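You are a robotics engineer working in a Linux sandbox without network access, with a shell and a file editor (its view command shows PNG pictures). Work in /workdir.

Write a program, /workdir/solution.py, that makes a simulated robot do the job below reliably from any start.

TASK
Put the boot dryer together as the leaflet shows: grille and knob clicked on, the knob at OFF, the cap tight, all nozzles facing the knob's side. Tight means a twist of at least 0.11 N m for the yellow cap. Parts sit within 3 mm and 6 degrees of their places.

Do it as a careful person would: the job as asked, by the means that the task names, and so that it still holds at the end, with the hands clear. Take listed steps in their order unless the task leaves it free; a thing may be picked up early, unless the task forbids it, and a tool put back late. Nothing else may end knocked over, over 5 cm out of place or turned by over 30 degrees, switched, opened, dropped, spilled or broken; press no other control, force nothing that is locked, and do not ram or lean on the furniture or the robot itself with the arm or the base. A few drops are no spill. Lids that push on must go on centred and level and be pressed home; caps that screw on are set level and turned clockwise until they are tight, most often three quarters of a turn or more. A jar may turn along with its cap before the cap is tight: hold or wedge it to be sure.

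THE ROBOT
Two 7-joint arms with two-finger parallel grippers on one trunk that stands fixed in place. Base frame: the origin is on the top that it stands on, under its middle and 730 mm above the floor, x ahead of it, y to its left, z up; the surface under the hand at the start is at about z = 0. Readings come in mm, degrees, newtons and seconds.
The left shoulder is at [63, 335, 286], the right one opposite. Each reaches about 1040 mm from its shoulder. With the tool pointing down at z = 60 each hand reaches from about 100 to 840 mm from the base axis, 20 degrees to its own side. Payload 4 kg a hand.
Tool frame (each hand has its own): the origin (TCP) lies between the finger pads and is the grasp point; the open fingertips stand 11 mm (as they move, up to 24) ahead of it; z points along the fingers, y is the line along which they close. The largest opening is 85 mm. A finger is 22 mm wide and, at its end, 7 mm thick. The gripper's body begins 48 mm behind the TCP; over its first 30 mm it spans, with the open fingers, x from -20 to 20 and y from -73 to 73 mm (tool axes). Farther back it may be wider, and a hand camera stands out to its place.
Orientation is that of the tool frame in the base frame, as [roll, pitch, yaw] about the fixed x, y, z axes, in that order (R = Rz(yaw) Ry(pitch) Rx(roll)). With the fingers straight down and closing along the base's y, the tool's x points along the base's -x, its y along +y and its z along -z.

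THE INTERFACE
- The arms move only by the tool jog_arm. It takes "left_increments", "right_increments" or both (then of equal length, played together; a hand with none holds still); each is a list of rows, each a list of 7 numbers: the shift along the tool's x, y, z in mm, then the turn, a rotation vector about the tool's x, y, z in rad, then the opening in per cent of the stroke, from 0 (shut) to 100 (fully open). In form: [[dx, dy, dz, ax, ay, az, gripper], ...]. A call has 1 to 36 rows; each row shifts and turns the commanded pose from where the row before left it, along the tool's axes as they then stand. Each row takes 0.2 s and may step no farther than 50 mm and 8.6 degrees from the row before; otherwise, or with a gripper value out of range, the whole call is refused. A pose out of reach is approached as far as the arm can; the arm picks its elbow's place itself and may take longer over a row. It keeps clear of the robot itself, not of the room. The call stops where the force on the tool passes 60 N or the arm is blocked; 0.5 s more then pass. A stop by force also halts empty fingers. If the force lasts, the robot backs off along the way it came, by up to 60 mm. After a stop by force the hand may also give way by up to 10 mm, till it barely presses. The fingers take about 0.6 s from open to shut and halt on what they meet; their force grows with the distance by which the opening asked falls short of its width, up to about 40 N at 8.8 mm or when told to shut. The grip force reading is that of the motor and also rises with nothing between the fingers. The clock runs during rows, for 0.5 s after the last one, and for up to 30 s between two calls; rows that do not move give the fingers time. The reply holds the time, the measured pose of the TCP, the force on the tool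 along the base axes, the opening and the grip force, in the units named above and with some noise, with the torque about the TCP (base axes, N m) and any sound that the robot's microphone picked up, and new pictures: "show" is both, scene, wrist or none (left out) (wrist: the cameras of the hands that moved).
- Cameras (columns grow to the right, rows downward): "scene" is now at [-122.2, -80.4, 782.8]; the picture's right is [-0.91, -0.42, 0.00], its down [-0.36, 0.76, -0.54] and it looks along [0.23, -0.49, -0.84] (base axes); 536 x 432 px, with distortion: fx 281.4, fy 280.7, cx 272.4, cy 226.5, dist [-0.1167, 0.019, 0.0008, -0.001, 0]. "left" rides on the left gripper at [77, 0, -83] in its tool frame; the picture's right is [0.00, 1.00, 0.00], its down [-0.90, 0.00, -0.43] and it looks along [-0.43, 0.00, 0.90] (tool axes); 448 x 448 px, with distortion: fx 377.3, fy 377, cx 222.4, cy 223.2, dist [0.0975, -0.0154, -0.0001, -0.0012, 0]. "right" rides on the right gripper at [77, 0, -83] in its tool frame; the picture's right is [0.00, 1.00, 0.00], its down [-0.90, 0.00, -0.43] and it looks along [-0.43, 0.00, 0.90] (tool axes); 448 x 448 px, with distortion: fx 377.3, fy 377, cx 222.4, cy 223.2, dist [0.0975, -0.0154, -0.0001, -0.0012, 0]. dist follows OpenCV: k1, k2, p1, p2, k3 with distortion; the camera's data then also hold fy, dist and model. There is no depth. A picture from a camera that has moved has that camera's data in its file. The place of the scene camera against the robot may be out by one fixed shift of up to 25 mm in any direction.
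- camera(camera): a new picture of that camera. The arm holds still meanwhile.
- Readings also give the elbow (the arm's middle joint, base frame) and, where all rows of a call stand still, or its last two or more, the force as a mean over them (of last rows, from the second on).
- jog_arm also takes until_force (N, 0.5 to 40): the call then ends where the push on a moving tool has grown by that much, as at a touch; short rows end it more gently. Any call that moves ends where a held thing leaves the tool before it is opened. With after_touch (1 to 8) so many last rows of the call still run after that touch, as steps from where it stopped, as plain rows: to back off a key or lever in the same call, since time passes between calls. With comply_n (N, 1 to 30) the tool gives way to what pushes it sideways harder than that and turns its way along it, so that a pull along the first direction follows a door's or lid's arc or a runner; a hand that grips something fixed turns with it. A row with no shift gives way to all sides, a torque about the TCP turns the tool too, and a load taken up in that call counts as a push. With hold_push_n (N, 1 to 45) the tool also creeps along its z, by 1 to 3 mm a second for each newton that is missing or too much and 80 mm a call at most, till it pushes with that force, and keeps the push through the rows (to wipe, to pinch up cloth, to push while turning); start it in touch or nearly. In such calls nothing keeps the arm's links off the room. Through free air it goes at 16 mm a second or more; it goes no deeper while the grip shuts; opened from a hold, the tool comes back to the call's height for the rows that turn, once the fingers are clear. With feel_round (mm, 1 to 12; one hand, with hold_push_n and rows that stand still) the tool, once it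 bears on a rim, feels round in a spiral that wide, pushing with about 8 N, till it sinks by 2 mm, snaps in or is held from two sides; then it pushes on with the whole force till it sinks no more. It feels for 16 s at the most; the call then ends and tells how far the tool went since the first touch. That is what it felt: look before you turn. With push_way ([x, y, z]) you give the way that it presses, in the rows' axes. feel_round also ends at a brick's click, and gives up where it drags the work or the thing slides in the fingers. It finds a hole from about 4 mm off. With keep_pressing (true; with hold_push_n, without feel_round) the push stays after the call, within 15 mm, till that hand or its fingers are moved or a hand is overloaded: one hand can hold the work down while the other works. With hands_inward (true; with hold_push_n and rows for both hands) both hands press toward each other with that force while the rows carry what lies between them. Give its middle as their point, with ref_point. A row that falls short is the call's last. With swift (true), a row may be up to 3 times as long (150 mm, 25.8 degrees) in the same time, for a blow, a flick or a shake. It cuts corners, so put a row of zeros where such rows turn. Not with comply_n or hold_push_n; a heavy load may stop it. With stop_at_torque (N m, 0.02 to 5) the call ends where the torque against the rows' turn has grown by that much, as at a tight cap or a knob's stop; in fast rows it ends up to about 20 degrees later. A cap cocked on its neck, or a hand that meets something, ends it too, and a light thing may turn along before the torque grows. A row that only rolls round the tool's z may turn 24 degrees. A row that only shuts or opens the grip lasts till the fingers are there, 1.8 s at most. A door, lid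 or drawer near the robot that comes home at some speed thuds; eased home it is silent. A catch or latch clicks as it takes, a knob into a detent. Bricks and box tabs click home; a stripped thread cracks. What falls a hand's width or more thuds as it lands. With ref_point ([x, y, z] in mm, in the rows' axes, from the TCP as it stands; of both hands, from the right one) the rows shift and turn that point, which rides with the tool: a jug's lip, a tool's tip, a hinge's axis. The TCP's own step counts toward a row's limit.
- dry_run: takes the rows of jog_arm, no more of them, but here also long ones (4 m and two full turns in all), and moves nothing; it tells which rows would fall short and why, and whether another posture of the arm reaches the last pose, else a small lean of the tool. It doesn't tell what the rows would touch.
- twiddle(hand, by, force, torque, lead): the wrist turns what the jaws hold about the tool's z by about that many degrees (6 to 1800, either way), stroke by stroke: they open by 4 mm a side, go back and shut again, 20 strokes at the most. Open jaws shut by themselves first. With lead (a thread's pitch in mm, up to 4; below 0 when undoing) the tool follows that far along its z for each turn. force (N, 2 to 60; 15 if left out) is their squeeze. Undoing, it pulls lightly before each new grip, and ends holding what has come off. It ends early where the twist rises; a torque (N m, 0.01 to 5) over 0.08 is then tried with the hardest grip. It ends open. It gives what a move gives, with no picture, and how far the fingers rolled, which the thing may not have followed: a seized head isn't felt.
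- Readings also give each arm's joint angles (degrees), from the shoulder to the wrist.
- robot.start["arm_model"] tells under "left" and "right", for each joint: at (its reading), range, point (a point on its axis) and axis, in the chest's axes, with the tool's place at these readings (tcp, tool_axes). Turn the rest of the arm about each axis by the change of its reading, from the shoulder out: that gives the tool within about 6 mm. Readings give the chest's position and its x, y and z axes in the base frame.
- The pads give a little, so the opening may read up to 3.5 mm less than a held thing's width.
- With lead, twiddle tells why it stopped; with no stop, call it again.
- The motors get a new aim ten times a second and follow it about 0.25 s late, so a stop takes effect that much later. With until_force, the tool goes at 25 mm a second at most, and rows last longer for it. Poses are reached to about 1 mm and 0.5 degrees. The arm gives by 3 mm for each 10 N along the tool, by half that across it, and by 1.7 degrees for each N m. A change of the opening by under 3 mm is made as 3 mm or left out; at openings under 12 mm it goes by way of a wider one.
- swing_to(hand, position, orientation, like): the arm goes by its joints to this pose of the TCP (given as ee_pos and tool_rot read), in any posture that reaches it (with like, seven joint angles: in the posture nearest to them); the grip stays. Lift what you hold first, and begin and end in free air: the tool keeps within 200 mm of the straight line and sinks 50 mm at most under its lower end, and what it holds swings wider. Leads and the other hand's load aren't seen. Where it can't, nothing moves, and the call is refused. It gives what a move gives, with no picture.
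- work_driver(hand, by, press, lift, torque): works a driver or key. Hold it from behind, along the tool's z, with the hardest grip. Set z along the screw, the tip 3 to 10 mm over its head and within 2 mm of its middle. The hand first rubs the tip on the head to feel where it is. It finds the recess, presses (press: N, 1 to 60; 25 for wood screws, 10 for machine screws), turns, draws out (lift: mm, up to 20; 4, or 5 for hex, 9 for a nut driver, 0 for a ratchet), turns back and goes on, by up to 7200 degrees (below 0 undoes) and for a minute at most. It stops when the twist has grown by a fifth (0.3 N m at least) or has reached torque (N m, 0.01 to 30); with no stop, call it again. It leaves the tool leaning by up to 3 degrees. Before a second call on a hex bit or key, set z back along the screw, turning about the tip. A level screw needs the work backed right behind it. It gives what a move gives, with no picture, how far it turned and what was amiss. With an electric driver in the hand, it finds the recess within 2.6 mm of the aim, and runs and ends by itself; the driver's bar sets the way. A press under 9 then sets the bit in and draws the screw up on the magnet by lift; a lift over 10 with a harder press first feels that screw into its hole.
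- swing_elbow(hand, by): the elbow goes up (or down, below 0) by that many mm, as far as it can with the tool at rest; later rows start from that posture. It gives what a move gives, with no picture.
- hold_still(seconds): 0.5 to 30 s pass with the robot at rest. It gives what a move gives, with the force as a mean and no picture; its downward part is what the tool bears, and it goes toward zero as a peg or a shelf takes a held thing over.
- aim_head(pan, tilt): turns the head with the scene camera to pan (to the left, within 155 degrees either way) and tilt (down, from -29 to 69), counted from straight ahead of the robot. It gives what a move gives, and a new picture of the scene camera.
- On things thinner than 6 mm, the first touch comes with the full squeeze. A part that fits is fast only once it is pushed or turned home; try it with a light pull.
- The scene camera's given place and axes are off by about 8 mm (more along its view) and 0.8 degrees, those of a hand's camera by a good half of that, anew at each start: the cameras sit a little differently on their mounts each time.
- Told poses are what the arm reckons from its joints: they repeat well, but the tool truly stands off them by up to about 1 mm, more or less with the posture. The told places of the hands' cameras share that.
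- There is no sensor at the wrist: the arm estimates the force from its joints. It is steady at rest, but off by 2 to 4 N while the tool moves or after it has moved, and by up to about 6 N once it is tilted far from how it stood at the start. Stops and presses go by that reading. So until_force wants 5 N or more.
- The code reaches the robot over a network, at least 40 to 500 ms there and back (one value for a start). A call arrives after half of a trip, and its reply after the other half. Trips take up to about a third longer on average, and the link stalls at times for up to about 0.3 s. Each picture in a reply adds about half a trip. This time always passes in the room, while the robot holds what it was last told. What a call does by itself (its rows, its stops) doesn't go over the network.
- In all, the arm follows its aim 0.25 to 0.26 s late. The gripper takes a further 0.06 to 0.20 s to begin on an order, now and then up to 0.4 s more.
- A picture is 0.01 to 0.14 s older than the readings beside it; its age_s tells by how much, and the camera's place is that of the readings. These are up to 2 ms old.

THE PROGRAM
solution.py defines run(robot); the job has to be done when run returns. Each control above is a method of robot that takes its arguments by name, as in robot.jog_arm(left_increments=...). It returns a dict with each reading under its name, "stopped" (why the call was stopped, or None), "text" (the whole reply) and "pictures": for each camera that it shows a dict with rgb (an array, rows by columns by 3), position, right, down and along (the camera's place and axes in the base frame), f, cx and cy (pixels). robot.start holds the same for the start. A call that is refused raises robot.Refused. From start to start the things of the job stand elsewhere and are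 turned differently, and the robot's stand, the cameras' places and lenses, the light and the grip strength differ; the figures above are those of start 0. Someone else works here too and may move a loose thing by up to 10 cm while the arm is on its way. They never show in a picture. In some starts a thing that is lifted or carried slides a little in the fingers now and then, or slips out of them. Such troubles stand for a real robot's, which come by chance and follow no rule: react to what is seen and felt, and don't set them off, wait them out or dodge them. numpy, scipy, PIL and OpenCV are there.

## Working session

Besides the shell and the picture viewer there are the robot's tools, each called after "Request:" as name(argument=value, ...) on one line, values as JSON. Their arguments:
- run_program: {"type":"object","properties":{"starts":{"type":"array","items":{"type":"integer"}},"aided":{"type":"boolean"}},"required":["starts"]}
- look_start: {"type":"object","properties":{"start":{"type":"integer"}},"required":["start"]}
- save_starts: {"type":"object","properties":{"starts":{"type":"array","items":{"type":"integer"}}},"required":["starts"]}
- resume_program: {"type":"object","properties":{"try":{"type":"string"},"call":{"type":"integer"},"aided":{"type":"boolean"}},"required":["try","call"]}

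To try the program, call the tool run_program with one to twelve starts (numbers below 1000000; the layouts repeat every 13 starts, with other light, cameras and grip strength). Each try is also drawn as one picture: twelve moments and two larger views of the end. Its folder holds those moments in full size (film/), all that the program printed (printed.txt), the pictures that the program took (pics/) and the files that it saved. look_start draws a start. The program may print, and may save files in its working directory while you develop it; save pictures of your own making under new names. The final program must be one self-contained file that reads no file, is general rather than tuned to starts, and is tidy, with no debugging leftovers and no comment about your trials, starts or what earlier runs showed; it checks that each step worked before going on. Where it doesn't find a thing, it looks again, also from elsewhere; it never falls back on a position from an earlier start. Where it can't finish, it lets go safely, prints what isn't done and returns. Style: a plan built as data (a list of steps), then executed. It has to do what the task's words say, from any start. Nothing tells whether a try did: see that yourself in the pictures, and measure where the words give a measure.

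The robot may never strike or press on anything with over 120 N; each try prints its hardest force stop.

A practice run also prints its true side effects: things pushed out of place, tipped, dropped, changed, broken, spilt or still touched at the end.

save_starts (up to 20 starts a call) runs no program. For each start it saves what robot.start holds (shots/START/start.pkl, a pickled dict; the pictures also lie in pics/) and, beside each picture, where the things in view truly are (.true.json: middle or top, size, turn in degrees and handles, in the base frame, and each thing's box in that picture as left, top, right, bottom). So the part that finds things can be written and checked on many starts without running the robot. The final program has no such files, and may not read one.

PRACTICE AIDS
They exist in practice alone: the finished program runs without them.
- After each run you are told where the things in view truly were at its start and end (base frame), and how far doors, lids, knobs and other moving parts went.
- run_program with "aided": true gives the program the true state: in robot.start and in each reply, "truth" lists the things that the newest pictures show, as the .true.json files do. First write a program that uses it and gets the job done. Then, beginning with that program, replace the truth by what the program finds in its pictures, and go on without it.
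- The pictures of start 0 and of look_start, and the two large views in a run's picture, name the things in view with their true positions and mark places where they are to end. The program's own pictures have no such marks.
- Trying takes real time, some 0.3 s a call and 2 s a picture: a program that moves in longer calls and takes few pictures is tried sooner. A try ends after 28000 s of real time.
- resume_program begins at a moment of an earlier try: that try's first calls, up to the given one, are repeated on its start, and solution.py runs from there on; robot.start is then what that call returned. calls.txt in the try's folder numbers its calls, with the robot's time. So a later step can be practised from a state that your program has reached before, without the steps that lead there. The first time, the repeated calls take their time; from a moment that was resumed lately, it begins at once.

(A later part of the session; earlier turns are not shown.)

```bash
cd /workdir && cat src/10_geometry.py src/20_kit.py src/30_camera.py
```

```text
"""Assembles the boot dryer with the right arm, guided by its hand camera.

Every part is modelled as a few convex solids. The models are matched to the edges in the
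pictures (to find parts, to see how they sit in the fingers and to check that they are seated)
and serve as obstacles for planning grasps and paths. Lengths are in mm, poses are 4 x 4 matrices.
"""
import functools
import itertools
from dataclasses import dataclass, field

import cv2
import numpy as np
from scipy.ndimage import gaussian_filter1d
from scipy.spatial import ConvexHull, cKDTree
from scipy.spatial.transform import Rotation

# ---------------------------------------------------------------- poses

X, Y, Z = np.eye(3)
inv = np.linalg.inv
norm = np.linalg.norm


def frame(rotation=np.eye(3), position=(0, 0, 0)):
    pose = np.eye(4)
    pose[:3, :3], pose[:3, 3] = rotation, position
    return pose


def shift(x, y, z):
    return frame(position=(x, y, z))


def turn(axis, degrees):
    return frame(cv2.Rodrigues(np.radians(degrees) * np.asarray(axis, float))[0])


def nudge(step):
    """The pose for a shift (mm) followed by a rotation vector (degrees)."""
    return frame(turn(step[3:], 1)[:3, :3], step[:3])


def apply(pose, points):
    return points @ pose[:3, :3].T + pose[:3, 3]


def rotation_vector(pose):
    return Rotation.from_matrix(pose[:3, :3]).as_rotvec()


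def gap(a, b):
    """Distance and angle (degrees) between two poses."""
    cosine = (np.sum(a[:3, :3] * b[:3, :3]) - 1) / 2
    return norm(a[:3, 3] - b[:3, 3]), np.degrees(np.arccos(np.clip(cosine, -1, 1)))


def within(a, b, distance, degrees):
    return bool(np.all(np.array(gap(a, b)) <= (distance, degrees)))


def angle(a, b):
    return np.degrees(np.arccos(np.clip(a @ b / norm(a) / norm(b), -1, 1)))


def between(a, b, step, degrees):
    """Evenly spaced poses on the straight way from a (left out) to b."""
    distance, swing = gap(a, b)
    count = int(max(1, np.ceil(distance / step), np.ceil(swing / degrees)))
    axis = rotation_vector(inv(a) @ b)
    return [frame(a[:3, :3] @ cv2.Rodrigues(axis * t)[0], a[:3, 3] + t * (b[:3, 3] - a[:3, 3]))
            for t in np.arange(1, count + 1) / count]


def respaced(poses, step, degrees):
    """A path (less its first pose) with its poses as far apart as the limits allow."""
    fine = [pose for a, b in zip(poses, poses[1:]) for pose in between(a, b, step / 4, degrees / 4)]
    kept = [poses[0]]
    for pose, following in zip(fine, fine[1:]):
        if not within(kept[-1], following, step, degrees):
            kept.append(pose)
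    return kept[1:] + poses[-1:]


def raised(pose, height):
    return shift(0, 0, height) @ pose


def lifted(pose, height):
    """The pose, raised to a height if it lies below it."""
    return raised(pose, max(0, height - pose[2, 3]))


def backed(tool, distance):
    return tool @ shift(0, 0, -distance)


def spins(count):
    return [turn(Z, 360 * index / count) for index in range(count)]


def pointing_down(position, yaw=0, tilt=0):
    """Tool pose with the camera on the side `yaw`; `tilt` leans the wrist to that side."""
    return shift(*position) @ turn(Z, yaw) @ turn(Y, tilt) @ turn(X, 180)


# ---------------------------------------------------------------- shapes

def box(x, y, z):
    return np.array(list(itertools.product(x, y, z)), float)


def square(*levels):
    """Corners of a square post; each level is (height, half width, corner bevel)."""
    return np.array([(sx * a, sy * b, z) for z, half, bevel in levels
                     for a, b in ((half, half - bevel), (half - bevel, half))
                     for sx in (-1, 1) for sy in (-1, 1)], float)


def ring(radius, z, centre=(0, 0), sides=24):
    angles = np.arange(sides) * 2 * np.pi / sides
    radius = radius * 2 / (1 + np.cos(np.pi / sides))
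    return np.c_[centre[0] + radius * np.cos(angles), centre[1] + radius * np.sin(angles), np.full(sides, z)]


def round_post(*levels, centre=(0, 0)):
    """Corners of a round post; each level is (height, radius)."""
    return np.vstack([ring(radius, z, centre) for z, radius in levels])


def rectangle(x, y, z, length, width):
    return np.array([(x + a * length / 2, y + b * width / 2, z) for a, b in ((-1, -1), (1, -1), (1, 1), (-1, 1))])


def slab(profile, half, bevel):
    """A convex x-z profile (anticlockwise) drawn out along y, with bevelled edges."""
    profile = np.array(profile, float)
    ahead = np.roll(profile, -1, 0) - profile
    ahead /= norm(ahead, axis=1, keepdims=True)
    behind = -np.roll(ahead, 1, 0)
    sine = np.abs(ahead[:, 0] * behind[:, 1] - ahead[:, 1] * behind[:, 0])[:, None]
    inner = profile + bevel * (ahead + behind) / sine
    normals = np.c_[ahead[:, 1], -ahead[:, 0]]
    layers = [(inner, half), (inner + bevel * normals, half - bevel),
              (inner + bevel * np.roll(normals, 1, 0), half - bevel)]
    return np.array([(x, side * y, z) for points, y in layers for x, z in points for side in (-1, 1)])


def along(a, b, spacing):
    count = max(1, round(norm(b - a) / spacing))
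    return a + (np.arange(count)[:, None] + 0.5) / count * (b - a)


class Shape:
    """A union of convex solids, with sample points along their edges and along marks on its top or foot."""

    def __init__(self, solids, marks=(), spacing=6):
        self.solids, self.corners = solids, np.vstack(solids)
        low, high = self.corners.min(0), self.corners.max(0)
        self.centre = (low + high) / 2
        self.radius = norm(self.corners - self.centre, axis=1).max()
        hulls = [ConvexHull(corners) for corners in solids]
        self.faces = [np.unique(hull.equations.round(4), axis=0) for hull in hulls]
        rows = [row for index, hull in enumerate(hulls) for row in self._edge_rows(hull, index, spacing)]
        for outline in marks:
            facing = Z if outline[0, 2] > low[2] else -Z
            for a, b in zip(outline, np.roll(outline, -1, 0)):
                rows += [(point, (b - a) / norm(b - a), facing, facing, True) for point in along(a, b, spacing)]
        self.points, self.tangents, self.left, self.right, self.sharp = map(np.array, zip(*rows))
        self.skin = np.vstack([self._skin(hull, 1.5 * spacing) for hull in hulls])

    def _edge_rows(self, hull, index, spacing):
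        others = self.faces[:index] + self.faces[index + 1:]
        for i, neighbours in enumerate(hull.neighbors):
            for corner, j in enumerate(neighbours):
                left, right = hull.equations[i, :3], hull.equations[j, :3]
                if j < i or left @ right > 0.9999:
                    continue
                a, b = hull.points[np.delete(hull.simplices[i], corner)]
                for point in along(a, b, spacing):
                    if all((faces[:, :3] @ point + faces[:, 3]).max() > 0.2 for faces in others):
                        yield point, (b - a) / norm(b - a), left, right, left @ right < 0.3

    @staticmethod
    def _skin(hull, spacing):
        """The corners, and points spread over the surface."""
        points = []
        for a, b, c in hull.points[hull.simplices]:
            n = int(max(norm(a - b), norm(b - c), norm(c - a)) / spacing) + 1
            points += [a + (b - a) * i / n + (c - a) * j / n for i in range(n + 1) for j in range(n + 1 - i)]
        points = np.array(points)
        keep = np.unique((points / spacing).round(), axis=0, return_index=True)[1]
        return np.vstack([hull.points[hull.vertices], points[keep]])

    def resting(self, side):
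        """The pose in which the shape lies over the origin on the face that looks toward `side`."""
        normals = ConvexHull(self.corners).equations[:, :3]
        down = normals[np.argmax(normals @ side)]
        rotation = Rotation.align_vectors([-Z, X], [down, Z + 0.01 * X], [1e6, 1])[0].as_matrix()
        return self.grounded(frame(rotation))

    def grounded(self, rotation):
        """The pose in which the shape, so turned, touches the table over the origin."""
        pose = rotation @ shift(*-self.centre)
        return raised(pose, -apply(pose, self.corners)[:, 2].min())

    def distance(self, points):
        """Roughly how far points lie outside the shape (below 0: inside)."""
        return np.min([(points @ faces[:, :3].T + faces[:, 3]).max(1) for faces in self.faces], 0)

    def hides(self, points, eye, margin=-0.15):
        """Which points the shape, grown by a margin, hides from the eye."""
        hidden = np.zeros(len(points), bool)
        for faces in self.faces:
            near = points @ faces[:, :3].T + faces[:, 3] - margin
            far = faces[:, :3] @ eye + faces[:, 3] - margin
            with np.errstate(divide="ignore", invalid="ignore"):
                crossing = near / (near - far)
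            enter = np.where(near > 0, np.where(far > 0, 2, crossing), 0).max(1)
            leave = np.where((far > 0) & (near <= 0), crossing, 1).min(1)
            hidden |= enter < leave
        return hidden

    def showing(self, eye):
        """Which edge samples lie on the outline, or on a sharp edge that faces the eye."""
        left = eye @ self.left.T > np.sum(self.points * self.left, 1)
        right = eye @ self.right.T > np.sum(self.points * self.right, 1)
        return (left != right) | (left & self.sharp)


# ---------------------------------------------------------------- the gripper

CAMERA_PLACE, CAMERA_AXIS = np.array([77, 0, -83.0]), np.array([-0.431, 0, 0.902])


def fingertip(width):
    """How far the fingertips stand ahead of the TCP at an opening."""
    return 57 * np.sqrt(1 - ((width / 2 - 5) / 57) ** 2) - 32.8


@functools.lru_cache(maxsize=None)
def gripper(width):
    """The hand with its fingers, camera and wrist as a shape in the tool frame."""
    inner, tip = width / 2, fingertip(width)
    finger = [box((-11, 11), (inner, inner + 6), (tip - 38, tip)),
              box((-11, 11), (inner + 1, inner + 12), (tip - 40, tip - 12)),
              np.array([(x, y, z) for x in (-19, 19) for y, z in (
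                  (inner + 1, tip - 41), (inner + 15, tip - 37), (inner + 31, tip - 50),
                  (min(inner + 42, 73), -75), (10, -75))])]
    return Shape(finger + [corners * (1, -1, 1) for corners in finger]
                 + [box((-20, 20), (-36, 36), (-85, -50)), round_post((-85, 38), (-140, 47), (-340, 47)),
                    box((35, 102), (-16, 16), (-125, -84)), box((30, 85), (-48, 48), (-185, -135))], spacing=7)


# ---------------------------------------------------------------- the kit
# A part's frame has its origin in the middle of its foot, z up and x toward the knob's side.

DECK = 64
SPIGOT = 20
DUCT_RISE = 70
IN_HOLDER = 6
ROUND = 24
SOCKETS = [(-45, y) for y in (-125, -45, 45, 125)]
RECESS, NECK, SHAFT = (38, -90), (38, 15), (38, 105)
SPIGOT_SOLID = square((0, 11.8, 0), (4.3, 14.25, 0), (SPIGOT + 3, 14.25, 0))


@dataclass(eq=False)
class Kind:
    """A sort of thing.

    holds: (point, heading of the fingers' plane, width, cost) for each place to grip it.
    sides: directions that may point down when it has fallen over.
    leans: angles about y at which it can be let go and still come down on its foot.
    symmetry: how many turns about z look alike; `reversible` if it has no top and bottom.
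    spigot: it stands in a holder at first. pointer: its mark tells its heading.
    core: points inside it at which its colour is checked.
    """
    name: str
    colour: str
    solids: list
    marks: list = field(default_factory=list)
    holds: list = field(default_factory=list)
    sides: list = field(default_factory=list)
    leans: tuple = (0,)
    symmetry: int = 1
    reversible: bool = False
    spigot: bool = False
    pointer: bool = False
    core: np.ndarray = None

    def __post_init__(self):
        self.shape = Shape(self.solids, self.marks, 5)
        self.rough = Shape(self.solids, self.marks, max(14, self.shape.radius / 6))
        self.height = self.shape.corners[:, 2].max()
        self.flip = shift(0, 0, self.height) @ turn(Y, 180)
        self.alike = spins(1 if self.pointer else self.symmetry)
        if self.reversible:
            self.alike += [spin @ self.flip for spin in self.alike]
        if self.spigot:
            self.holds += [((0, 0, 9), heading, 28.5, 5) for heading in (0, 90)[:2 if self.symmetry == 1 else 1]]
        if self.core is None:
            core = self.shape.centre + 0.6 * (self.rough.skin - self.shape.centre)
            core = core[self.shape.distance(core) < -1]
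            self.core = core[np.linspace(0, len(core) - 1, 8).astype(int)]
        self.upright = shift(0, 0, IN_HOLDER * self.spigot)
        self.fallen = [self.shape.resting(side) for side in self.sides]

    def grasps(self):
        """The ways to grip it: from all round each hold, with a deep or a shallow bite."""
        headings = np.arange(0, 360, 15) if self.pointer else (0,) if self.symmetry > 1 else (0, 180)
        return [Grasp(self, pointing_down(point, heading + more, tilt) @ shift(0, 0, bite - fingertip(width)),
                      width, cost + (10 - bite) / 4)
                for point, heading, width, cost in self.holds for more in headings
                for tilt in range(-180, 180, 10) for bite in (10, 5, 0)]


@dataclass(eq=False)
class Grasp:
    """The tool's pose in a part's frame, and the opening when it holds the part."""
    kind: Kind
    pose: np.ndarray
    width: float
    cost: float = 0

    @property
    def opening(self):
        return min(85, round(self.width + 14))

    def passes(self):
        """Whether the open hand can get there without touching the part."""
        skin = gripper(self.opening).skin
        return all(self.kind.rough.distance(apply(backed(self.pose, way), skin)).min() > 1.5 for way in (0, 15, 35))


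HOUSING = Kind(
    "housing", "dark",
    [np.vstack([ring(15, z, (x, y), 16) for x in (-70, 70) for y in (-145, 145) for z in (0, DECK)]),
     round_post((DECK - 2, 15.2), (75.5, 15.2), centre=NECK)],
    [rectangle(x, y, DECK, 29.3, 29.3) for x, y in SOCKETS]
    + [rectangle(*RECESS, DECK, 51, 73.2), ring(11.6, 75.5, NECK, 16)],
    core=np.vstack([box((0, 68), (-145, -25, 60, 145), [DECK - 4]), box([-68], (-85, 85), [DECK - 4])]))
FILTER = Kind(
    "filter", "white", [box((-23.3, 23.3), (-34.3, 34.3), (0, 15))],
    holds=[((0, 0, 17), 90, 47, 0), ((0, 0, 17), 0, 69, 2)], sides=[X, Y], symmetry=2, reversible=True)
GRILLE = Kind(
    "grille", "blue",
    [slab([(-29.1, 6), (29.1, 6), (29.1, 9), (-29.1, 9)], 40.1, 0.7), box((-24.5, 24.5), (-35.5, 35.5), (0, 7)),
     slab([(-6, 6.2), (6, 6.2), (6, 23), (-6, 23)], 20, 1.6)],
    [rectangle(x, 7.55 * row, 9, 14, 3.6) for x in (-16.1, 16.1) for row in (-4, 4)],
    holds=[((0, 0, 21), 90, 12, 0), ((0, 25, 8), 90, 58, 4), ((0, -25, 8), 90, 58, 4),
           *(((x, 0, 7), 0, 80, 5) for x in (-12, 0, 12))],
    sides=[Z, (0.55, 0, 0.83)], leans=(0, 40, 55), symmetry=2)
CAPSULE = Kind(
    "capsule", "green", [round_post((0, 9), (2, 11), (40, 11), (42, 9))],
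    holds=[((0, 0, 38), 0, 22, 0), ((0, 0, 30), 0, 22, 0.5)], sides=[X], symmetry=ROUND, reversible=True)
CAP = Kind(
    "cap", "yellow", [round_post((0, 19.3), (25, 19.3))], [ring(16.3, 0)],
    holds=[((0, 0, 16), 0, 38.5, 0), ((0, 0, 8), 0, 38.5, 3)], sides=[X, Z], symmetry=ROUND)
KNOB = Kind(
    "knob", "white", [round_post((0, 16.7), (17.5, 16.7))], [ring(3, 0, sides=12)],
    holds=[((0, 0, 14), 0, 33.5, 0), ((0, 0, 4), 0, 33.5, 3)], sides=[X, Z], symmetry=ROUND, pointer=True)
DUCT = Kind(
    "duct", "grey", [square((SPIGOT, 17.4, 1.8), (SPIGOT + DUCT_RISE, 17.4, 1.8)), SPIGOT_SOLID],
    [rectangle(0, 0, SPIGOT + DUCT_RISE, 29, 29)],
    holds=[((0, 0, 72), 0, 35, 0), ((0, 0, 55), 0, 35, 1), ((0, 0, 38), 0, 35, 2)],
    sides=[X, Z], symmetry=4, spigot=True)
SHOE = Kind(
    "shoe nozzle", "blue",
    [slab([(-17, 20.7), (17, 20.7), (17, 101), (12.5, 105.5), (4.5, 103.5), (-17, 50.5)], 16.7, 2.2), SPIGOT_SOLID],
    holds=[((5, 0, 74), 0, 33.6, 0), ((0, 0, 55), 0, 33.6, 1), ((0, 0, 40), 90, 33.6, 2)],
    sides=[Y, -Y, X, -X, (-0.93, 0, 0.38)], spigot=True)
BOOT = Kind(
    "boot nozzle", "orange",
    [slab([(-17, 21.3), (17, 21.3), (17, 66), (-17, 66)], 16.7, 2.2),
     slab([(-17, 57), (17, 57), (59.7, 81), (61.5, 93), (54, 100.5), (-8, 86.5), (-17, 71)], 16.7, 2.2),
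     SPIGOT_SOLID],
    holds=[((9, 0, 72), 0, 33.6, 0), ((0, 0, 55), 0, 33.6, 1), ((0, 0, 39), 90, 33.6, 2), ((0, 0, 32), 90, 33.6, 3)],
    sides=[Y, -Y, -X, (0.86, 0, -0.51), (-0.22, 0, 0.98)], spigot=True)
HOLDER = Shape([box((-40, 40), (-38, 38), (-IN_HOLDER, SPIGOT))], spacing=14)
STOCK = {BOOT: 2, GRILLE: 1, SHOE: 2, CAPSULE: 1, CAP: 1, DUCT: 6, KNOB: 1, FILTER: 1}


# ---------------------------------------------------------------- pictures

COLOURS = {  # lowest and highest hue, saturation and brightness (1 is that of the table)
    "blue": ((200, 0.17, 0), (260, 1, 9)), "orange": ((10, 0.44, 0), (34, 1, 9)),
    "yellow": ((44, 0.15, 0), (80, 1, 9)), "green": ((90, 0.2, 0), (160, 1, 9)),
    "white": ((0, 0, 0.93), (360, 0.22, 9)), "grey": ((0, 0, 0), (360, 0.27, 9)),
    "dark": ((0, 0, 0), (360, 0.3, 0.85)), "strong": ((0, 0.22, 0), (360, 1, 9))}
DIRECTIONS = 8


def balanced_hsv(rgb):
    """Hue, saturation and brightness, with the picture's greys made neutral and the table's brightness 1."""
    smooth = cv2.GaussianBlur(rgb, (0, 0), 1).astype(np.float32) + 1
    pixels = smooth[::3, ::3].reshape(-1, 3)
    saturation = 1 - pixels.min(1) / pixels.max(1)
    greys = pixels[saturation <= max(0.25, np.percentile(saturation, 10))]
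    tint = np.median(greys / greys.max(1, keepdims=True), axis=0)
    return cv2.cvtColor(smooth / tint / np.float32(np.percentile(greys.max(1), 70)), cv2.COLOR_RGB2HSV)


class View:
    """A picture of the hand camera, with the tool's pose and opening at that moment."""

    def __init__(self, picture, tool, width, mount):
        self.lens, self.tool, self.width = picture, tool, width
        self.rgb = picture["rgb"]
        self.size = np.array(self.rgb.shape[1::-1])
        self.image = np.sqrt(self.rgb.astype(np.float32) + 4)
        self.hsv = balanced_hsv(self.rgb).astype(np.float16)
        axes = Rotation.from_matrix(np.c_[picture["right"], picture["down"], picture["along"]]).as_matrix()
        self.told = frame(axes, picture["position"])
        self.maps = {}
        self.remount(mount)

    def remount(self, mount):
        """Applies the camera's measured offset from its told place."""
        self.pose = self.told @ mount
        self.eye = self.pose[:3, 3]
        self.blind = np.pad(np.zeros(self.size[::-1] - 8, bool), 4, constant_values=True)
        self.cover(gripper(round(self.width)).solids[:6], self.tool)

    def cover(self, solids, pose):
        """Marks what lies behind these solids as not seen."""
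        mask = np.zeros(self.blind.shape, np.uint8)
        for corners in solids:
            outline = self.project(apply(pose, corners)).round().astype(np.int32)
            cv2.fillConvexPoly(mask, cv2.convexHull(outline), 1)
        self.blind |= cv2.dilate(mask, np.ones((7, 7), np.uint8)) > 0

    def project(self, points):
        local = (points - self.eye) @ self.pose[:3, :3]
        depth = np.maximum(local[..., 2], 1)
        x, y = local[..., 0] / depth, local[..., 1] / depth
        k1, k2, p1, p2, k3 = self.lens["dist"]
        r = np.minimum(x * x + y * y, 2)
        gain = 1 + r * (k1 + r * (k2 + r * k3))
        u = self.lens["f"] * (x * gain + 2 * p1 * x * y + p2 * (r + 2 * x * x)) + self.lens["cx"]
        v = self.lens["fy"] * (y * gain + p1 * (r + 2 * y * y) + 2 * p2 * x * y) + self.lens["cy"]
        return np.stack([u, v], -1)

    def cells(self, pixels):
        """Row and column indices of pixels; those outside fall on the blind border."""
        index = np.clip(pixels + 0.5, 0, self.size - 1).astype(int)
        return index[..., 1], index[..., 0]

    def clear(self, points, obstacles=()):
        """Which points are in the picture, and behind neither the fingers nor an obstacle."""
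        seen = ~self.blind[self.cells(self.project(points))]
        rays = (points - self.eye) / norm(points - self.eye, axis=1, keepdims=True)
        for shape, pose in obstacles:
            middle = apply(pose, shape.centre) - self.eye
            near = seen & (middle @ middle - (rays @ middle) ** 2 < (shape.radius + 2) ** 2)
            if near.any():
                back = inv(pose)
                seen[near] = ~shape.hides(apply(back, points[near]), apply(back, self.eye), 1.0)
        return seen

    def coloured(self, points, colour):
        """Which points are in the picture, and which of those have the colour; the hand shades what is near it."""
        cells = self.cells(self.project(points))
        low, high = COLOURS[colour]
        hsv, seen = self.hsv[cells].astype(np.float32), ~self.blind[cells]
        light = np.clip(norm(points - self.tool[:3, 3], axis=-1) / 220, 0.4, 1)
        bright = hsv[..., 2] >= low[2] * light
        return seen, seen & bright & np.all(hsv[..., :2] >= low[:2], -1) & np.all(hsv <= high, -1)

    def edge_maps(self, radius):
        """For each direction, a map (0 to 255) of how near, within `radius` pixels, an edge runs that way."""
        if radius not in self.maps:
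            smooth = cv2.GaussianBlur(self.image, (0, 0), 0.9)
            dx, dy = (cv2.Sobel(smooth, cv2.CV_32F, *order, scale=1 / 8) for order in ((1, 0), (0, 1)))
            strength = np.clip((np.sqrt((dx * dx + dy * dy).sum(2)) - 0.1) / 0.2, 0, 1)
            across = 0.5 * np.arctan2(2 * (dx * dy).sum(2), (dx * dx - dy * dy).sum(2))
            disc = cv2.getStructuringElement(cv2.MORPH_ELLIPSE, (2 * radius - 1,) * 2)
            maps = ((255 * strength * np.sin(across - np.pi * index / DIRECTIONS) ** 12).astype(np.uint8)
                    for index in range(DIRECTIONS))
            self.maps[radius] = np.array([
                cv2.GaussianBlur(cv2.dilate(cv2.blur(layer, (2, 2)), disc), (0, 0), radius / 2) for layer in maps])
        return self.maps[radius]

    def nearest_edges(self, pixels, directions, reach):
        """Signed distance to the best edge across each direction, and that edge's strength."""
        normals = np.c_[-directions[:, 1], directions[:, 0]]
        steps = np.arange(-reach - 2, reach + 2.01, 0.5)
        grid = (pixels[:, None, None] + steps[:, None, None] * normals[:, None, None]
                + np.array([-1.5, 0, 1.5])[:, None] * directions[:, None, None])
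        grid = grid.astype(np.float32).reshape(len(pixels), -1, 2)
        profile = cv2.remap(self.image, grid, None, cv2.INTER_LINEAR, borderMode=cv2.BORDER_REPLICATE)
        profile = profile.reshape(len(pixels), len(steps), 3, 3).mean(2)
        slope = 2 * norm(gaussian_filter1d(profile, 1.3, axis=1, order=1), axis=2)
        middle, offsets = slope[:, 1:-1], steps[1:-1]
        peaks = (middle >= slope[:, :-2]) & (middle > slope[:, 2:]) & (np.abs(offsets) <= reach)
        merit = peaks * middle / (middle + 0.5) * np.exp(-(offsets / reach) ** 2)
        best, rows = merit.argmax(1) + 1, np.arange(len(pixels))
        before, top, after = (slope[rows, best + k] for k in (-1, 0, 1))
        fine = 0.25 * (before - after) / np.minimum(before - 2 * top + after, -1e-9)
        found = merit.max(1) > 0
        return np.where(found, steps[best] + fine, reach), found * np.clip((top - 0.12) / 0.25, 0, 1)

    def match(self, shape, pose, reach, obstacles=()):
        """Visible edge points of a shape, with the pixel gradient, miss and strength of each."""
        eye = apply(inv(pose), self.eye)
        index = np.flatnonzero(shape.showing(eye))
        index = index[~shape.hides(shape.points[index], eye)]
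        index = index[self.clear(apply(pose, shape.points[index]), obstacles)]
        points = apply(pose, shape.points[index])
        if not len(points):
            return points, points, np.zeros(0), np.zeros(0)
        pixels = self.project(points)
        slopes = self.project(points[:, None] + np.eye(3)) - pixels[:, None]
        directions = np.einsum("nk,nkp->np", shape.tangents[index] @ pose[:3, :3].T, slopes)
        directions /= norm(directions, axis=1, keepdims=True) + 1e-9
        gradient = slopes[..., 1] * directions[:, :1] - slopes[..., 0] * directions[:, 1:]
        return (points, gradient, *self.nearest_edges(pixels, directions, reach))


def leverage(points, gradient, axes):
    """Pixels by which edge points move per mm and degree of a nudge in the frame `axes`."""
    torque = np.cross(points - axes[:3, 3], gradient)
    return np.c_[gradient @ axes[:3, :3], np.radians(torque) @ axes[:3, :3]]


def robust_step(jacobian, miss, strength, slack, travelled, reach):
    """Least squares step that discounts outliers; `slack` is the prior spread of each unknown."""
    step, stiffness = np.zeros(len(slack)), 0.3 / np.maximum(slack, 1e-4) ** 2
    for scale in np.geomspace(reach, 0.25 * reach, 5):
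        weighted = jacobian.T * strength / (1 + ((miss - jacobian @ step) / scale) ** 2) ** 2
        step = np.linalg.solve(weighted @ jacobian + np.diag(stiffness), weighted @ miss - stiffness * travelled)
    return step


def support(shape, pose, views, obstacles=()):
    """The share of a shape's visible edge points that lie on edges in the pictures, and their number."""
    matches = [view.match(shape, pose, 2, obstacles) for view in views]
    hits = np.concatenate([strength * np.exp(-(miss / 1.3) ** 2) for _, _, miss, strength in matches])
    return hits.sum() / max(len(hits), 12), len(hits)


def fit(shape, pose, views, slack, axes=None, reaches=(6, 4, 3, 2), obstacles=()):
    """Moves a shape onto the edges in the pictures, within `slack` along and about `axes`."""
    axes = shift(*apply(pose, shape.centre)) if axes is None else axes
    travelled, start = np.zeros(6), inv(axes) @ pose
    for reach in reaches:
        points, gradient, miss, strength = map(
            np.concatenate, zip(*(view.match(shape, pose, reach, obstacles) for view in views)))
        jacobian = leverage(points, gradient, axes @ shift(*travelled[:3]))
        travelled = travelled + robust_step(jacobian, miss, strength, np.array(slack, float), travelled, reach)
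        pose = axes @ nudge(travelled) @ start
    return pose


def calibrate(views, housing, mount):
    """Fits the camera's offset on the hand and the housing's pose together."""
    slack = np.array([8, 8, 12, 1, 1, 1, 30, 30, 0.1, 0, 0, 10.0])
    for reach in (10, 8, 6, 4, 3, 2, 2):
        rows = []
        for view in views:
            points, gradient, miss, strength = view.match(HOUSING.shape, housing, reach)
            rows.append((np.c_[-leverage(points, gradient, view.pose), leverage(points, gradient, housing)],
                         miss, strength))
        travelled = np.r_[mount[:3, 3], np.degrees(rotation_vector(mount)), 0, 0, housing[2, 3], 0, 0, 0]
        step = robust_step(*map(np.concatenate, zip(*rows)), slack, travelled, reach)
        mount, housing = mount @ nudge(step[:6]), housing @ nudge(step[6:])
        for view in views:
            view.remount(mount)
    return housing, mount
```

```bash
cd /workdir && cat src/40_find.py src/50_arm.py src/60_scene.py
```

```text
# ---------------------------------------------------------------- finding things

ON_SURFACE = (4, 4, 0.7, 0, 0, 6)
ANY_WAY = (4, 4, 4, 6, 6, 6)
SETTLED = (3, 3, 0.7, 1.5, 1.5, 4)
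SEATED = (1.5, 1.5, 1, 1.5, 1.5, 2)
IN_FINGERS = (1.5, 0.4, 1.5, 0.4, 2, 0.4)
CLOSE, WIDE = (6, 4, 3, 2), (12, 9, 6, 4, 3, 2)
SURE, FOUND, GOOD = 0.45, 0.58, 0.75


def near_colour(colour, spots, views):
    """Which spots have the colour close above them in some picture."""
    return np.any([view.coloured(spots + offset, colour)[1]
                   for view in views for offset in box((-14, 0, 14), (-14, 0, 14), [14])], axis=0)


def colour_share(kind, poses, views):
    """For each pose, the share of the part's core that shows its colour."""
    points = np.einsum("nij,mj->nmi", poses[:, :3, :3], kind.core) + poses[:, None, :3, 3]
    seen, right = np.sum([view.coloured(points, kind.colour) for view in views], axis=(0, 3))
    return right / np.maximum(seen, 5)


def edge_share(shape, poses, views, tolerance):
    """For each pose, the share of the shape's edges that have a like edge within `tolerance` mm."""
    rotations, places = poses[:, :3, :3], poses[:, :3, 3]
    hits, counts = np.zeros((2, len(poses)))
    for view in views:
        centres = rotations @ shape.centre + places
        near = np.flatnonzero(np.abs(view.project(centres) - view.size / 2).max(1) < 0.55 * view.size[0])
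        if not len(near):
            continue
        radius = tolerance * view.lens["f"] / np.median(norm(centres[near] - view.eye, axis=1))
        owner, sample = np.nonzero(shape.showing(np.einsum("nji,nj->ni", rotations[near], view.eye - places[near])))
        owner = near[owner]
        points = np.einsum("nij,nj->ni", rotations[owner], shape.points[sample]) + places[owner]
        pixels = view.project(points)
        ahead = view.project(points + np.einsum("nij,nj->ni", rotations[owner], shape.tangents[sample])) - pixels
        direction = np.round(np.arctan2(ahead[:, 1], ahead[:, 0]) * DIRECTIONS / np.pi).astype(int) % DIRECTIONS
        cells = view.cells(pixels)
        seen = ~view.blind[cells]
        hits += np.bincount(owner, seen * view.edge_maps(max(2, round(radius)))[(direction, *cells)], len(poses))
        counts += np.bincount(owner, seen, len(poses))
    return hits / 255 / (counts + 6)


def likely_poses(kind, poses, views, tolerance, count):
    """The few distinct poses, out of many, that agree best with the pictures."""
    scores = np.zeros(len(poses))
    for chunk in np.array_split(np.arange(len(poses)), len(poses) // 1000 + 1):
        colour = colour_share(kind, poses[chunk], views)
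        chunk, colour = chunk[colour > 0.5], colour[colour > 0.5]
        scores[chunk] = np.sqrt(colour) * edge_share(kind.rough, poses[chunk], views, tolerance)
    for view in views:
        view.maps.clear()
    order = np.argsort(-scores)[:min(4000, np.sum(scores > 0.2))]
    corners = kind.shape.corners[[0, len(kind.shape.corners) // 2, -1]]
    places = np.einsum("nij,mj->nmi", poses[order, :3, :3], corners) + poses[order, None, :3, 3]
    chosen = []
    while len(order) and len(chosen) < count:
        chosen.append(poses[order[0]].astype(float))
        apart = norm(places - places[0], axis=2).max(1) > 3 * tolerance
        if sum(gap(pose, chosen[-1])[0] < 30 for pose in chosen) > count / 4:
            apart &= norm(poses[order, :3, 3] - chosen[-1][:3, 3], axis=1) > 30
        order, places = order[apart], places[apart]
    return chosen


def belief(kind, pose, views, obstacles=()):
    """How well the pictures bear out that the part is there, from 0 to 1."""
    points = apply(pose, kind.core)
    shown = np.array([np.array(view.coloured(points, kind.colour)) & view.clear(points, obstacles) for view in views])
    seen, right = shown.sum(axis=(0, 2))
    return support(kind.shape, pose, views, obstacles)[0] * min(1, (right + 1) / (0.7 * seen + 1))


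def placements(kind, rests, spots):
    """Poses for every way of resting, every distinct heading and every spot."""
    stances = []
    for rest in rests:
        period = 360 / kind.symmetry if abs(rest[2, 2]) > 0.99 else 360
        step = min(period, max(10, 400 / kind.shape.radius)) if kind.shape.radius < 100 else 6
        stances += [turn(Z, yaw) @ rest for yaw in np.linspace(0, period, round(period / step), endpoint=False)]
    poses = np.tile(np.float32(stances), (len(spots), 1, 1, 1))
    poses[:, :, :3, 3] += spots[:, None]
    return poses.reshape(-1, 4, 4)


def grid(x, y, step):
    return box(np.arange(x[0], x[1] + 1, step), np.arange(y[0], y[1] + 1, step), [0])


def aim_pointer(pose, views):
    """The knob's pose turned so that its red mark runs toward -x; None if the mark doesn't show."""
    face = grid((-16, 16), (-16, 16), 0.4)
    face = face[norm(face, axis=1) < 16]
    points = apply(pose, face + KNOB.height * Z)
    heading = np.zeros(3)
    for view in views:
        if apply(inv(pose), view.eye)[2] < 40 or not view.clear(points).all():
            continue
        red, green, blue = cv2.remap(view.image, view.project(points)[None].astype(np.float32), None,
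                                     cv2.INTER_LINEAR)[0].T
        redness = red / (green + blue)
        redness = np.clip(redness / np.median(redness) - 1.08, 0, 1)
        middle = redness @ face / (redness.sum() + 1e-9)
        if redness.mean() < 0.004 or norm(middle) < 4:
            continue
        way = middle / norm(middle)
        for _ in range(3):
            ahead, aside = (face - middle) @ way, (face - middle) @ np.cross(Z, way)
            weights = (redness + 1e-6) * np.clip(5.5 - np.abs(ahead), 0, 1) * (np.abs(aside) < 4)
            slope = np.polyfit(ahead, aside, 1, w=np.sqrt(weights))[0]
            way = apply(turn(Z, np.degrees(np.arctan(slope))), way)
        heading += way / norm(view.eye - pose[:3, 3]) ** 3
    return pose @ turn(Z, np.degrees(np.arctan2(-heading[1], -heading[0]))) if heading.any() else None


def oriented(kind, pose, views):
    """Settles what a round part's outline leaves open: which end is its hollow foot, and where its mark points."""
    if kind.symmetry != ROUND or kind.reversible:
        return pose
    ends = [pose, pose @ kind.flip]
    evidence = [(share - SURE) * count for share, count in (support(kind.shape, end, views) for end in ends)]
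    ends = ends[::-1] if evidence[1] > evidence[0] + 2 else ends
    pointed = [aim_pointer(end, views) for end in ends if kind.pointer]
    return next((end for end in pointed if end is not None), ends[0])


# ---------------------------------------------------------------- the arm

class Arm:
    """Kinematics of one arm, from the model in the start readings."""

    def __init__(self, start, side):
        model = start["arm_model"][side]
        chest = frame(np.array(start["chest axes"]).T, start["chest position"])
        self.rest = np.array(model["at"])
        self.low, self.high = np.array(model["range"]).T
        self.joints = apply(chest, np.array(model["point"]))
        self.axes = np.array(model["axis"]) @ chest[:3, :3].T
        self.axes /= norm(self.axes, axis=1, keepdims=True)
        self.tool = chest @ frame(Rotation.from_matrix(np.array(model["tool_axes"]).T).as_matrix(), model["tcp"])
        self.shoulder = np.r_[self.joints[0, :2], self.joints[1, 2]]
        self.upper = norm(self.joints[3] - self.joints[1])
        self.fore = norm(self.joints[5] - self.joints[3])
        self.hand = norm(self.tool[:3, 3] - self.joints[5])

    def forward(self, angles):
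        """The tool's pose, the joints' places and their axes at these joint angles."""
        turns = Rotation.from_rotvec(self.axes * np.radians(angles - self.rest)[:, None]).as_matrix()
        rotation, offset, joints, axes = np.eye(3), np.zeros(3), np.empty((7, 3)), np.empty((7, 3))
        for i in range(7):
            joints[i], axes[i] = rotation @ self.joints[i] + offset, rotation @ self.axes[i]
            rotation = rotation @ turns[i]
            offset = joints[i] - rotation @ self.joints[i]
        return frame(rotation, offset) @ self.tool, joints, axes

    def track(self, angles, pose, moving=np.ones(7), rounds=4):
        """Joint angles for a pose by least motion, as the robot picks them; None if out of reach."""
        for _ in range(rounds + 1):
            tool, joints, axes = self.forward(angles)
            error = np.r_[(pose[:3, 3] - tool[:3, 3]) / 1000, tool[:3, :3] @ rotation_vector(inv(tool) @ pose)]
            if norm(error) < 1e-3:
                return angles
            jacobian = np.r_[np.cross(axes, tool[:3, 3] - joints).T / 1000, axes.T] * moving
            step = np.degrees(jacobian.T @ np.linalg.solve(jacobian @ jacobian.T + 1e-5 * np.eye(6), error))
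            angles = angles + step * min(1, 25 / np.abs(step).max())
        return None

    def room(self, angles):
        """Degrees left to the nearest joint limit; a nearly straight elbow or wrist counts as one.

        The elbow's bend is the same in every posture, so it can go closer to its limit than the rest.
        """
        above = (self.high - angles) * (1, 1, 1, 3, 1, 1, 1)
        return min((angles - self.low).min(), above.min(), angles[3] - 10, abs(angles[5]) - 10)

    def posture(self, pose):
        """Elbow-up joint angles of the right arm for a pose, or None."""
        wrist = pose[:3, 3] - self.hand * pose[:3, 2] - self.shoulder
        span = norm(wrist)
        cosine = (span ** 2 - self.upper ** 2 - self.fore ** 2) / (2 * self.upper * self.fore)
        if not -0.85 < cosine < 0.995:
            return None
        bend = np.arccos(cosine)
        heading = np.degrees(np.arctan2(wrist[1], wrist[0]))
        lean = np.arccos(wrist[2] / span) - np.arctan2(self.fore * np.sin(bend), self.upper + self.fore * cosine)
        local = turn(Y, -np.degrees(lean + bend)) @ turn(Z, -heading) @ pose @ turn(Z, 180)
        sideways = np.degrees(np.arctan2(local[1, 2], local[0, 2]))
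        pitch = np.degrees(np.arccos(np.clip(local[2, 2], -1, 1)))
        roll = turn(Y, -pitch) @ turn(Z, -sideways) @ local
        seed = np.array([heading, np.degrees(lean), 0, np.degrees(bend), -sideways, pitch,
                         -np.degrees(np.arctan2(roll[1, 0], roll[0, 0]))])
        angles = self.track(seed, pose, np.array([1, 1, 0, 1, 1, 1, 1]), 12)
        return None if angles is None else (angles + 180) % 360 - 180

    def follow(self, angles, poses):
        """Joint angles along a path of poses, or None where a joint would run out."""
        trail, least = [], min(2.0, self.room(angles) - 0.5)
        for pose in poses:
            angles = self.track(angles, pose)
            if angles is None or self.room(angles) < least:
                return None
            trail.append(angles)
        return trail


class Hand:
    """Sends one hand's moves to the robot and keeps its latest readings."""

    def __init__(self, robot, side):
        self.robot, self.side = robot, side
        self.arm = Arm(robot.start, side)
        self.opening = 85.0
        self.mount = np.eye(4)
        self.clicked = False
        self.read(robot.start)

    def read(self, reply):
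        self.reply = reply
        rotation = Rotation.from_euler("xyz", reply[self.side + "_tool_rot"], degrees=True).as_matrix()
        self.pose = frame(rotation, reply[self.side + "_ee_pos"])
        self.angles = np.array(reply[self.side + "_joint angles"], float)
        self.width = reply[self.side + "_gripper_width"]
        self.clicked |= "snap" in str(reply.get("heard"))
        return reply["stopped"]

    def call(self, control, **arguments):
        return self.read(getattr(self.robot, control)(**arguments))

    def jog(self, poses, **options):
        """Moves through poses, one a row; returns why the robot stopped, or None."""
        steps = [inv(a) @ b for a, b in zip([self.pose] + poses, poses)]
        rows = [[*map(float, step[:3, 3]), *map(float, rotation_vector(step)), float(self.opening / 0.85)]
                for step in steps]
        for first in range(0, len(rows), 36):
            stopped = self.call("jog_arm", **{self.side + "_increments": rows[first:first + 36]}, **options)
            if stopped:
                return stopped
        return None

    def go(self, pose, step=35, degrees=7, **options):
        return self.jog(between(self.pose, pose, step, degrees), **options)

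    def grip(self, opening):
        self.opening = float(np.clip(opening, 0, 85))
        self.jog([self.pose] * 2)

    def swing(self, pose, angles):
        orientation = Rotation.from_matrix(pose[:3, :3]).as_euler("xyz", degrees=True)
        return self.call("swing_to", hand=self.side, position=pose[:3, 3].tolist(),
                         orientation=orientation.tolist(), like=angles.tolist())

    def look(self):
        self.jog([self.pose], show="wrist")
        return View(self.reply["pictures"][self.side], self.pose, self.width, self.mount)


# ---------------------------------------------------------------- what is known of the table

WORK_AREA = (60, 460), (-1060, 60)
BEHIND = Shape([np.array([(x, y, z) for y in (-1300, 400) for x, z in ((70, 0), (-70, 280), (-600, 280), (-600, 0))])],
               spacing=400)
COLUMN = Shape([round_post((0, 60), (330, 60))], spacing=100)


@dataclass(eq=False)
class Part:
    kind: Kind
    pose: np.ndarray

    @property
    def centre(self):
        return apply(self.pose, self.kind.shape.centre)

    @property
    def standing(self):
        """Upright on the table or in a holder."""
        return angle(self.pose[:3, 2], Z) < 4 and abs(self.pose[2, 3] - self.kind.upright[2, 3]) < 3


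class Scene:
    """The housing, the parts fitted to it (in its frame), the loose parts and what stands around."""

    def __init__(self, arm):
        self.housing = None
        self.fitted, self.loose, self.holders = [], [], []
        self.fixtures = [(BEHIND, np.eye(4)), (COLUMN, shift(*arm.shoulder[:2], 0))]
        self.clutter = cKDTree(np.empty((0, 2)))
        self.extent = WORK_AREA

    def things(self, without=None):
        """Shapes and poses of everything known on the table."""
        if self.housing is None:
            return []
        return ([(HOUSING.rough, self.housing)] + [(HOLDER, pose) for pose in self.holders]
                + [(part.kind.rough, self.housing @ part.pose) for part in self.fitted if part is not without]
                + [(part.kind.rough, part.pose) for part in self.loose if part is not without])

    def missing(self, kind):
        return STOCK[kind] - sum(part.kind is kind for part in self.fitted + self.loose)

    def vacant_holders(self):
        return [pose for pose in self.holders if all(gap(pose, part.pose)[0] > 25 for part in self.loose)]

    def surfaces(self, spots):
        """The spots, lifted onto the housing or a holder where they lie over one."""
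        spots = spots.copy()
        for shape, pose in [(HOLDER, pose) for pose in self.holders] + [(HOUSING.rough, self.housing)]:
            over = shape.distance(apply(inv(pose), spots * (1, 1, 0) + 10 * Z)) < 0
            spots[over, 2] = IN_HOLDER + SPIGOT if shape is HOLDER else DECK
        return spots

    def find_housing(self, views, step):
        """Searches the pictures for the housing, on a grid of this step; tells whether it was found.

        Fitted parts hide what tells its ends apart, so a housing seen before is taken not to be turned round.
        """
        guesses = likely_poses(HOUSING, placements(HOUSING, [np.eye(4)], grid(*WORK_AREA, step)), views, 10, 8)
        guesses = [guess @ spin for guess in guesses for spin in spins(2)]
        best, found = 0.36, None
        if self.housing is not None:
            best, guesses = SURE, [guess for guess in guesses + [self.housing] if gap(guess, self.housing)[1] < 90]
        for guess in guesses:
            pose = fit(HOUSING.shape, guess, views, (15, 15, 10, 0, 0, 6), reaches=(10, 8, 6, 4, 3))
            fitted = [(part.kind.rough, pose @ part.pose) for part in self.fitted]
            share, count = support(HOUSING.shape, pose, views, fitted)
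            if share > best and count > 100:
                best, found = share, raised(pose, -pose[2, 3])
        if found is not None:
            self.housing = found
        return found is not None

    def follow_housing(self, views, point, held=()):
        """Refines the housing's pose near a point; tells whether the pictures bear it out."""
        obstacles = self.things()[1:] + list(held)
        pose = fit(HOUSING.shape, self.housing, views, (2, 2, 0.2, 0, 0, 0.7), shift(*point), WIDE, obstacles)
        share, count = support(HOUSING.shape, pose, views, obstacles)
        if count > 30 and share < SURE:
            return False
        self.housing = pose
        return True

    def inspect(self, part, views):
        """The pose in which the pictures show a fitted part, or None."""
        self.follow_housing(views, apply(self.housing, part.pose[:3, 3]))
        sunk = max(0, DECK + 4 - part.pose[2, 3] - part.kind.height)
        obstacles = [(HOUSING.rough, raised(self.housing, -sunk))] + self.things(part)[1:]
        pose = fit(part.kind.shape, self.housing @ part.pose, views, SEATED, obstacles=obstacles)
        return pose if belief(part.kind, pose, views, obstacles) > SURE else None

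    def in_place(self, part, pose):
        return pose is not None and within(pose, self.housing @ part.pose, 3.5, 6)

    def judge(self, kind, guess, views, slack, without=None, reaches=CLOSE):
        """Fits a part from a first guess; returns the belief in it and its pose."""
        obstacles = self.things(without)
        if kind.spigot and Part(kind, guess).standing:
            obstacles.append((HOLDER, guess))
        pose = fit(kind.shape, guess, views, slack, None, reaches, obstacles)
        if kind.symmetry == ROUND:
            pose = pose @ turn(Z, -np.degrees(rotation_vector(inv(guess) @ pose)[2]))
        return belief(kind, pose, views, obstacles), pose

    def refine(self, kind, guess, views, slack, without=None):
        """Like judge, but where the fit is poor, places close by are tried as well."""
        score, pose = self.judge(kind, guess, views, slack, without, WIDE)
        if score < GOOD:
            spot = apply(guess, kind.shape.centre) * (1, 1, 0)
            nearby = placements(kind, [shift(*-spot) @ guess], spot + grid((-24, 24), (-24, 24), 3))
            others = [self.judge(kind, other, views, slack, without)
                      for other in likely_poses(kind, nearby, views, 2.5, 16)]
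            return max(others + [(score, pose)], key=lambda entry: entry[0] + 0.08 * (entry[1] is pose))
        return score, pose

    def locate(self, part, views):
        """Refines a loose part's pose from close by; tells whether it is still there."""
        kind = part.kind
        score, pose = self.refine(kind, part.pose, views, ON_SURFACE if part.standing else SETTLED, part)
        if score < SURE:
            return False
        pose = min((pose @ spin for spin in kind.alike), key=lambda pose: gap(pose, part.pose)[1])
        part.pose = oriented(kind, pose, views)
        return True

    def find(self, kind, views, spots, fallen=False):
        """Adds the missing parts of a kind that the pictures show, standing or fallen over."""
        spots = self.surfaces(spots) if fallen or not kind.spigot else spots
        for shape, pose in self.things():
            spots = spots[(shape.distance(apply(inv(pose), spots + 12 * Z)) > 6) | (shape is HOLDER)]
        spots = spots[near_colour(kind.colour, spots, views)]
        rests = [np.eye(4)] + kind.fallen if fallen else [kind.upright]
        found, count = [], 6 * self.missing(kind) + (18 if fallen else 6)
        for pose in likely_poses(kind, placements(kind, rests, spots), views, 4, count):
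            score, pose = self.judge(kind, pose, views, ON_SURFACE)
            if fallen:
                free_score, free_pose = self.judge(kind, pose, views, ANY_WAY)
                score, pose = (free_score, free_pose) if free_score > score + 0.06 else (score, pose)
            if support(kind.shape, pose, views, self.things())[1] > 0.7 * kind.shape.radius:
                found.append((score, pose))
        for score, pose in sorted(found, key=lambda entry: -entry[0]):
            core = apply(pose, kind.core)
            if score > SURE and self.missing(kind) > 0 and all(
                    other.kind.rough.distance(apply(inv(other.pose), core)).min() > 2 for other in self.loose):
                if score < GOOD:
                    score, pose = self.refine(kind, pose, views, ON_SURFACE)
                if score > FOUND:
                    self.add(Part(kind, pose), views)

    def add(self, part, views):
        part.pose = oriented(part.kind, part.pose, views)
        if part.kind.spigot and part.standing:
            self.holders = [pose for pose in self.holders if gap(pose, part.pose)[0] > 30] + [part.pose]
        self.loose.append(part)

    def review(self, views):
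        """Forgets the loose parts that the pictures show to be gone from their places."""
        for part in list(self.loose):
            obstacles = self.things(part)
            if support(part.kind.shape, part.pose, views, obstacles)[1] > 25:
                if self.judge(part.kind, part.pose, views, ON_SURFACE, part)[0] < SURE:
                    self.loose.remove(part)

    def note_surroundings(self, views):
        """Marks the coloured things that are not of the kit, and the stretch of table that the kit takes."""
        places = np.array([part.centre for part in self.loose] + [self.housing[:3, 3]])
        self.extent = tuple(zip(places.min(0), places.max(0)))[:2]
        spots = grid((WORK_AREA[0][0], self.extent[0][1]), (-1060, 200), 10) + 40 * Z
        seen, coloured = np.zeros((2, len(spots)))
        for view in views:
            beyond = spots + (spots - view.eye) * 40 / (view.eye[2] - 40)
            clear = view.clear(beyond, self.things()) & (np.abs(spots[:, 1] - view.eye[1]) < 200)
            seen += clear
            coloured += clear & view.coloured(spots, "strong")[1]
        spots = spots[(seen > 0) & (coloured == seen)]
        for shape, pose in self.things():
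            spots = spots[shape.distance(apply(inv(pose), spots - 30 * Z)) > 20]
        self.clutter = cKDTree(spots[:, :2])

    def crowding(self, points):
        """A cost for reaching low over foreign things, whose height isn't known."""
        low = points[points[:, 2] < 220]
        over = np.isfinite(self.clutter.query(low[:, :2], distance_upper_bound=15)[0])
        return np.sum(1 - low[over, 2] / 220) / 4
```

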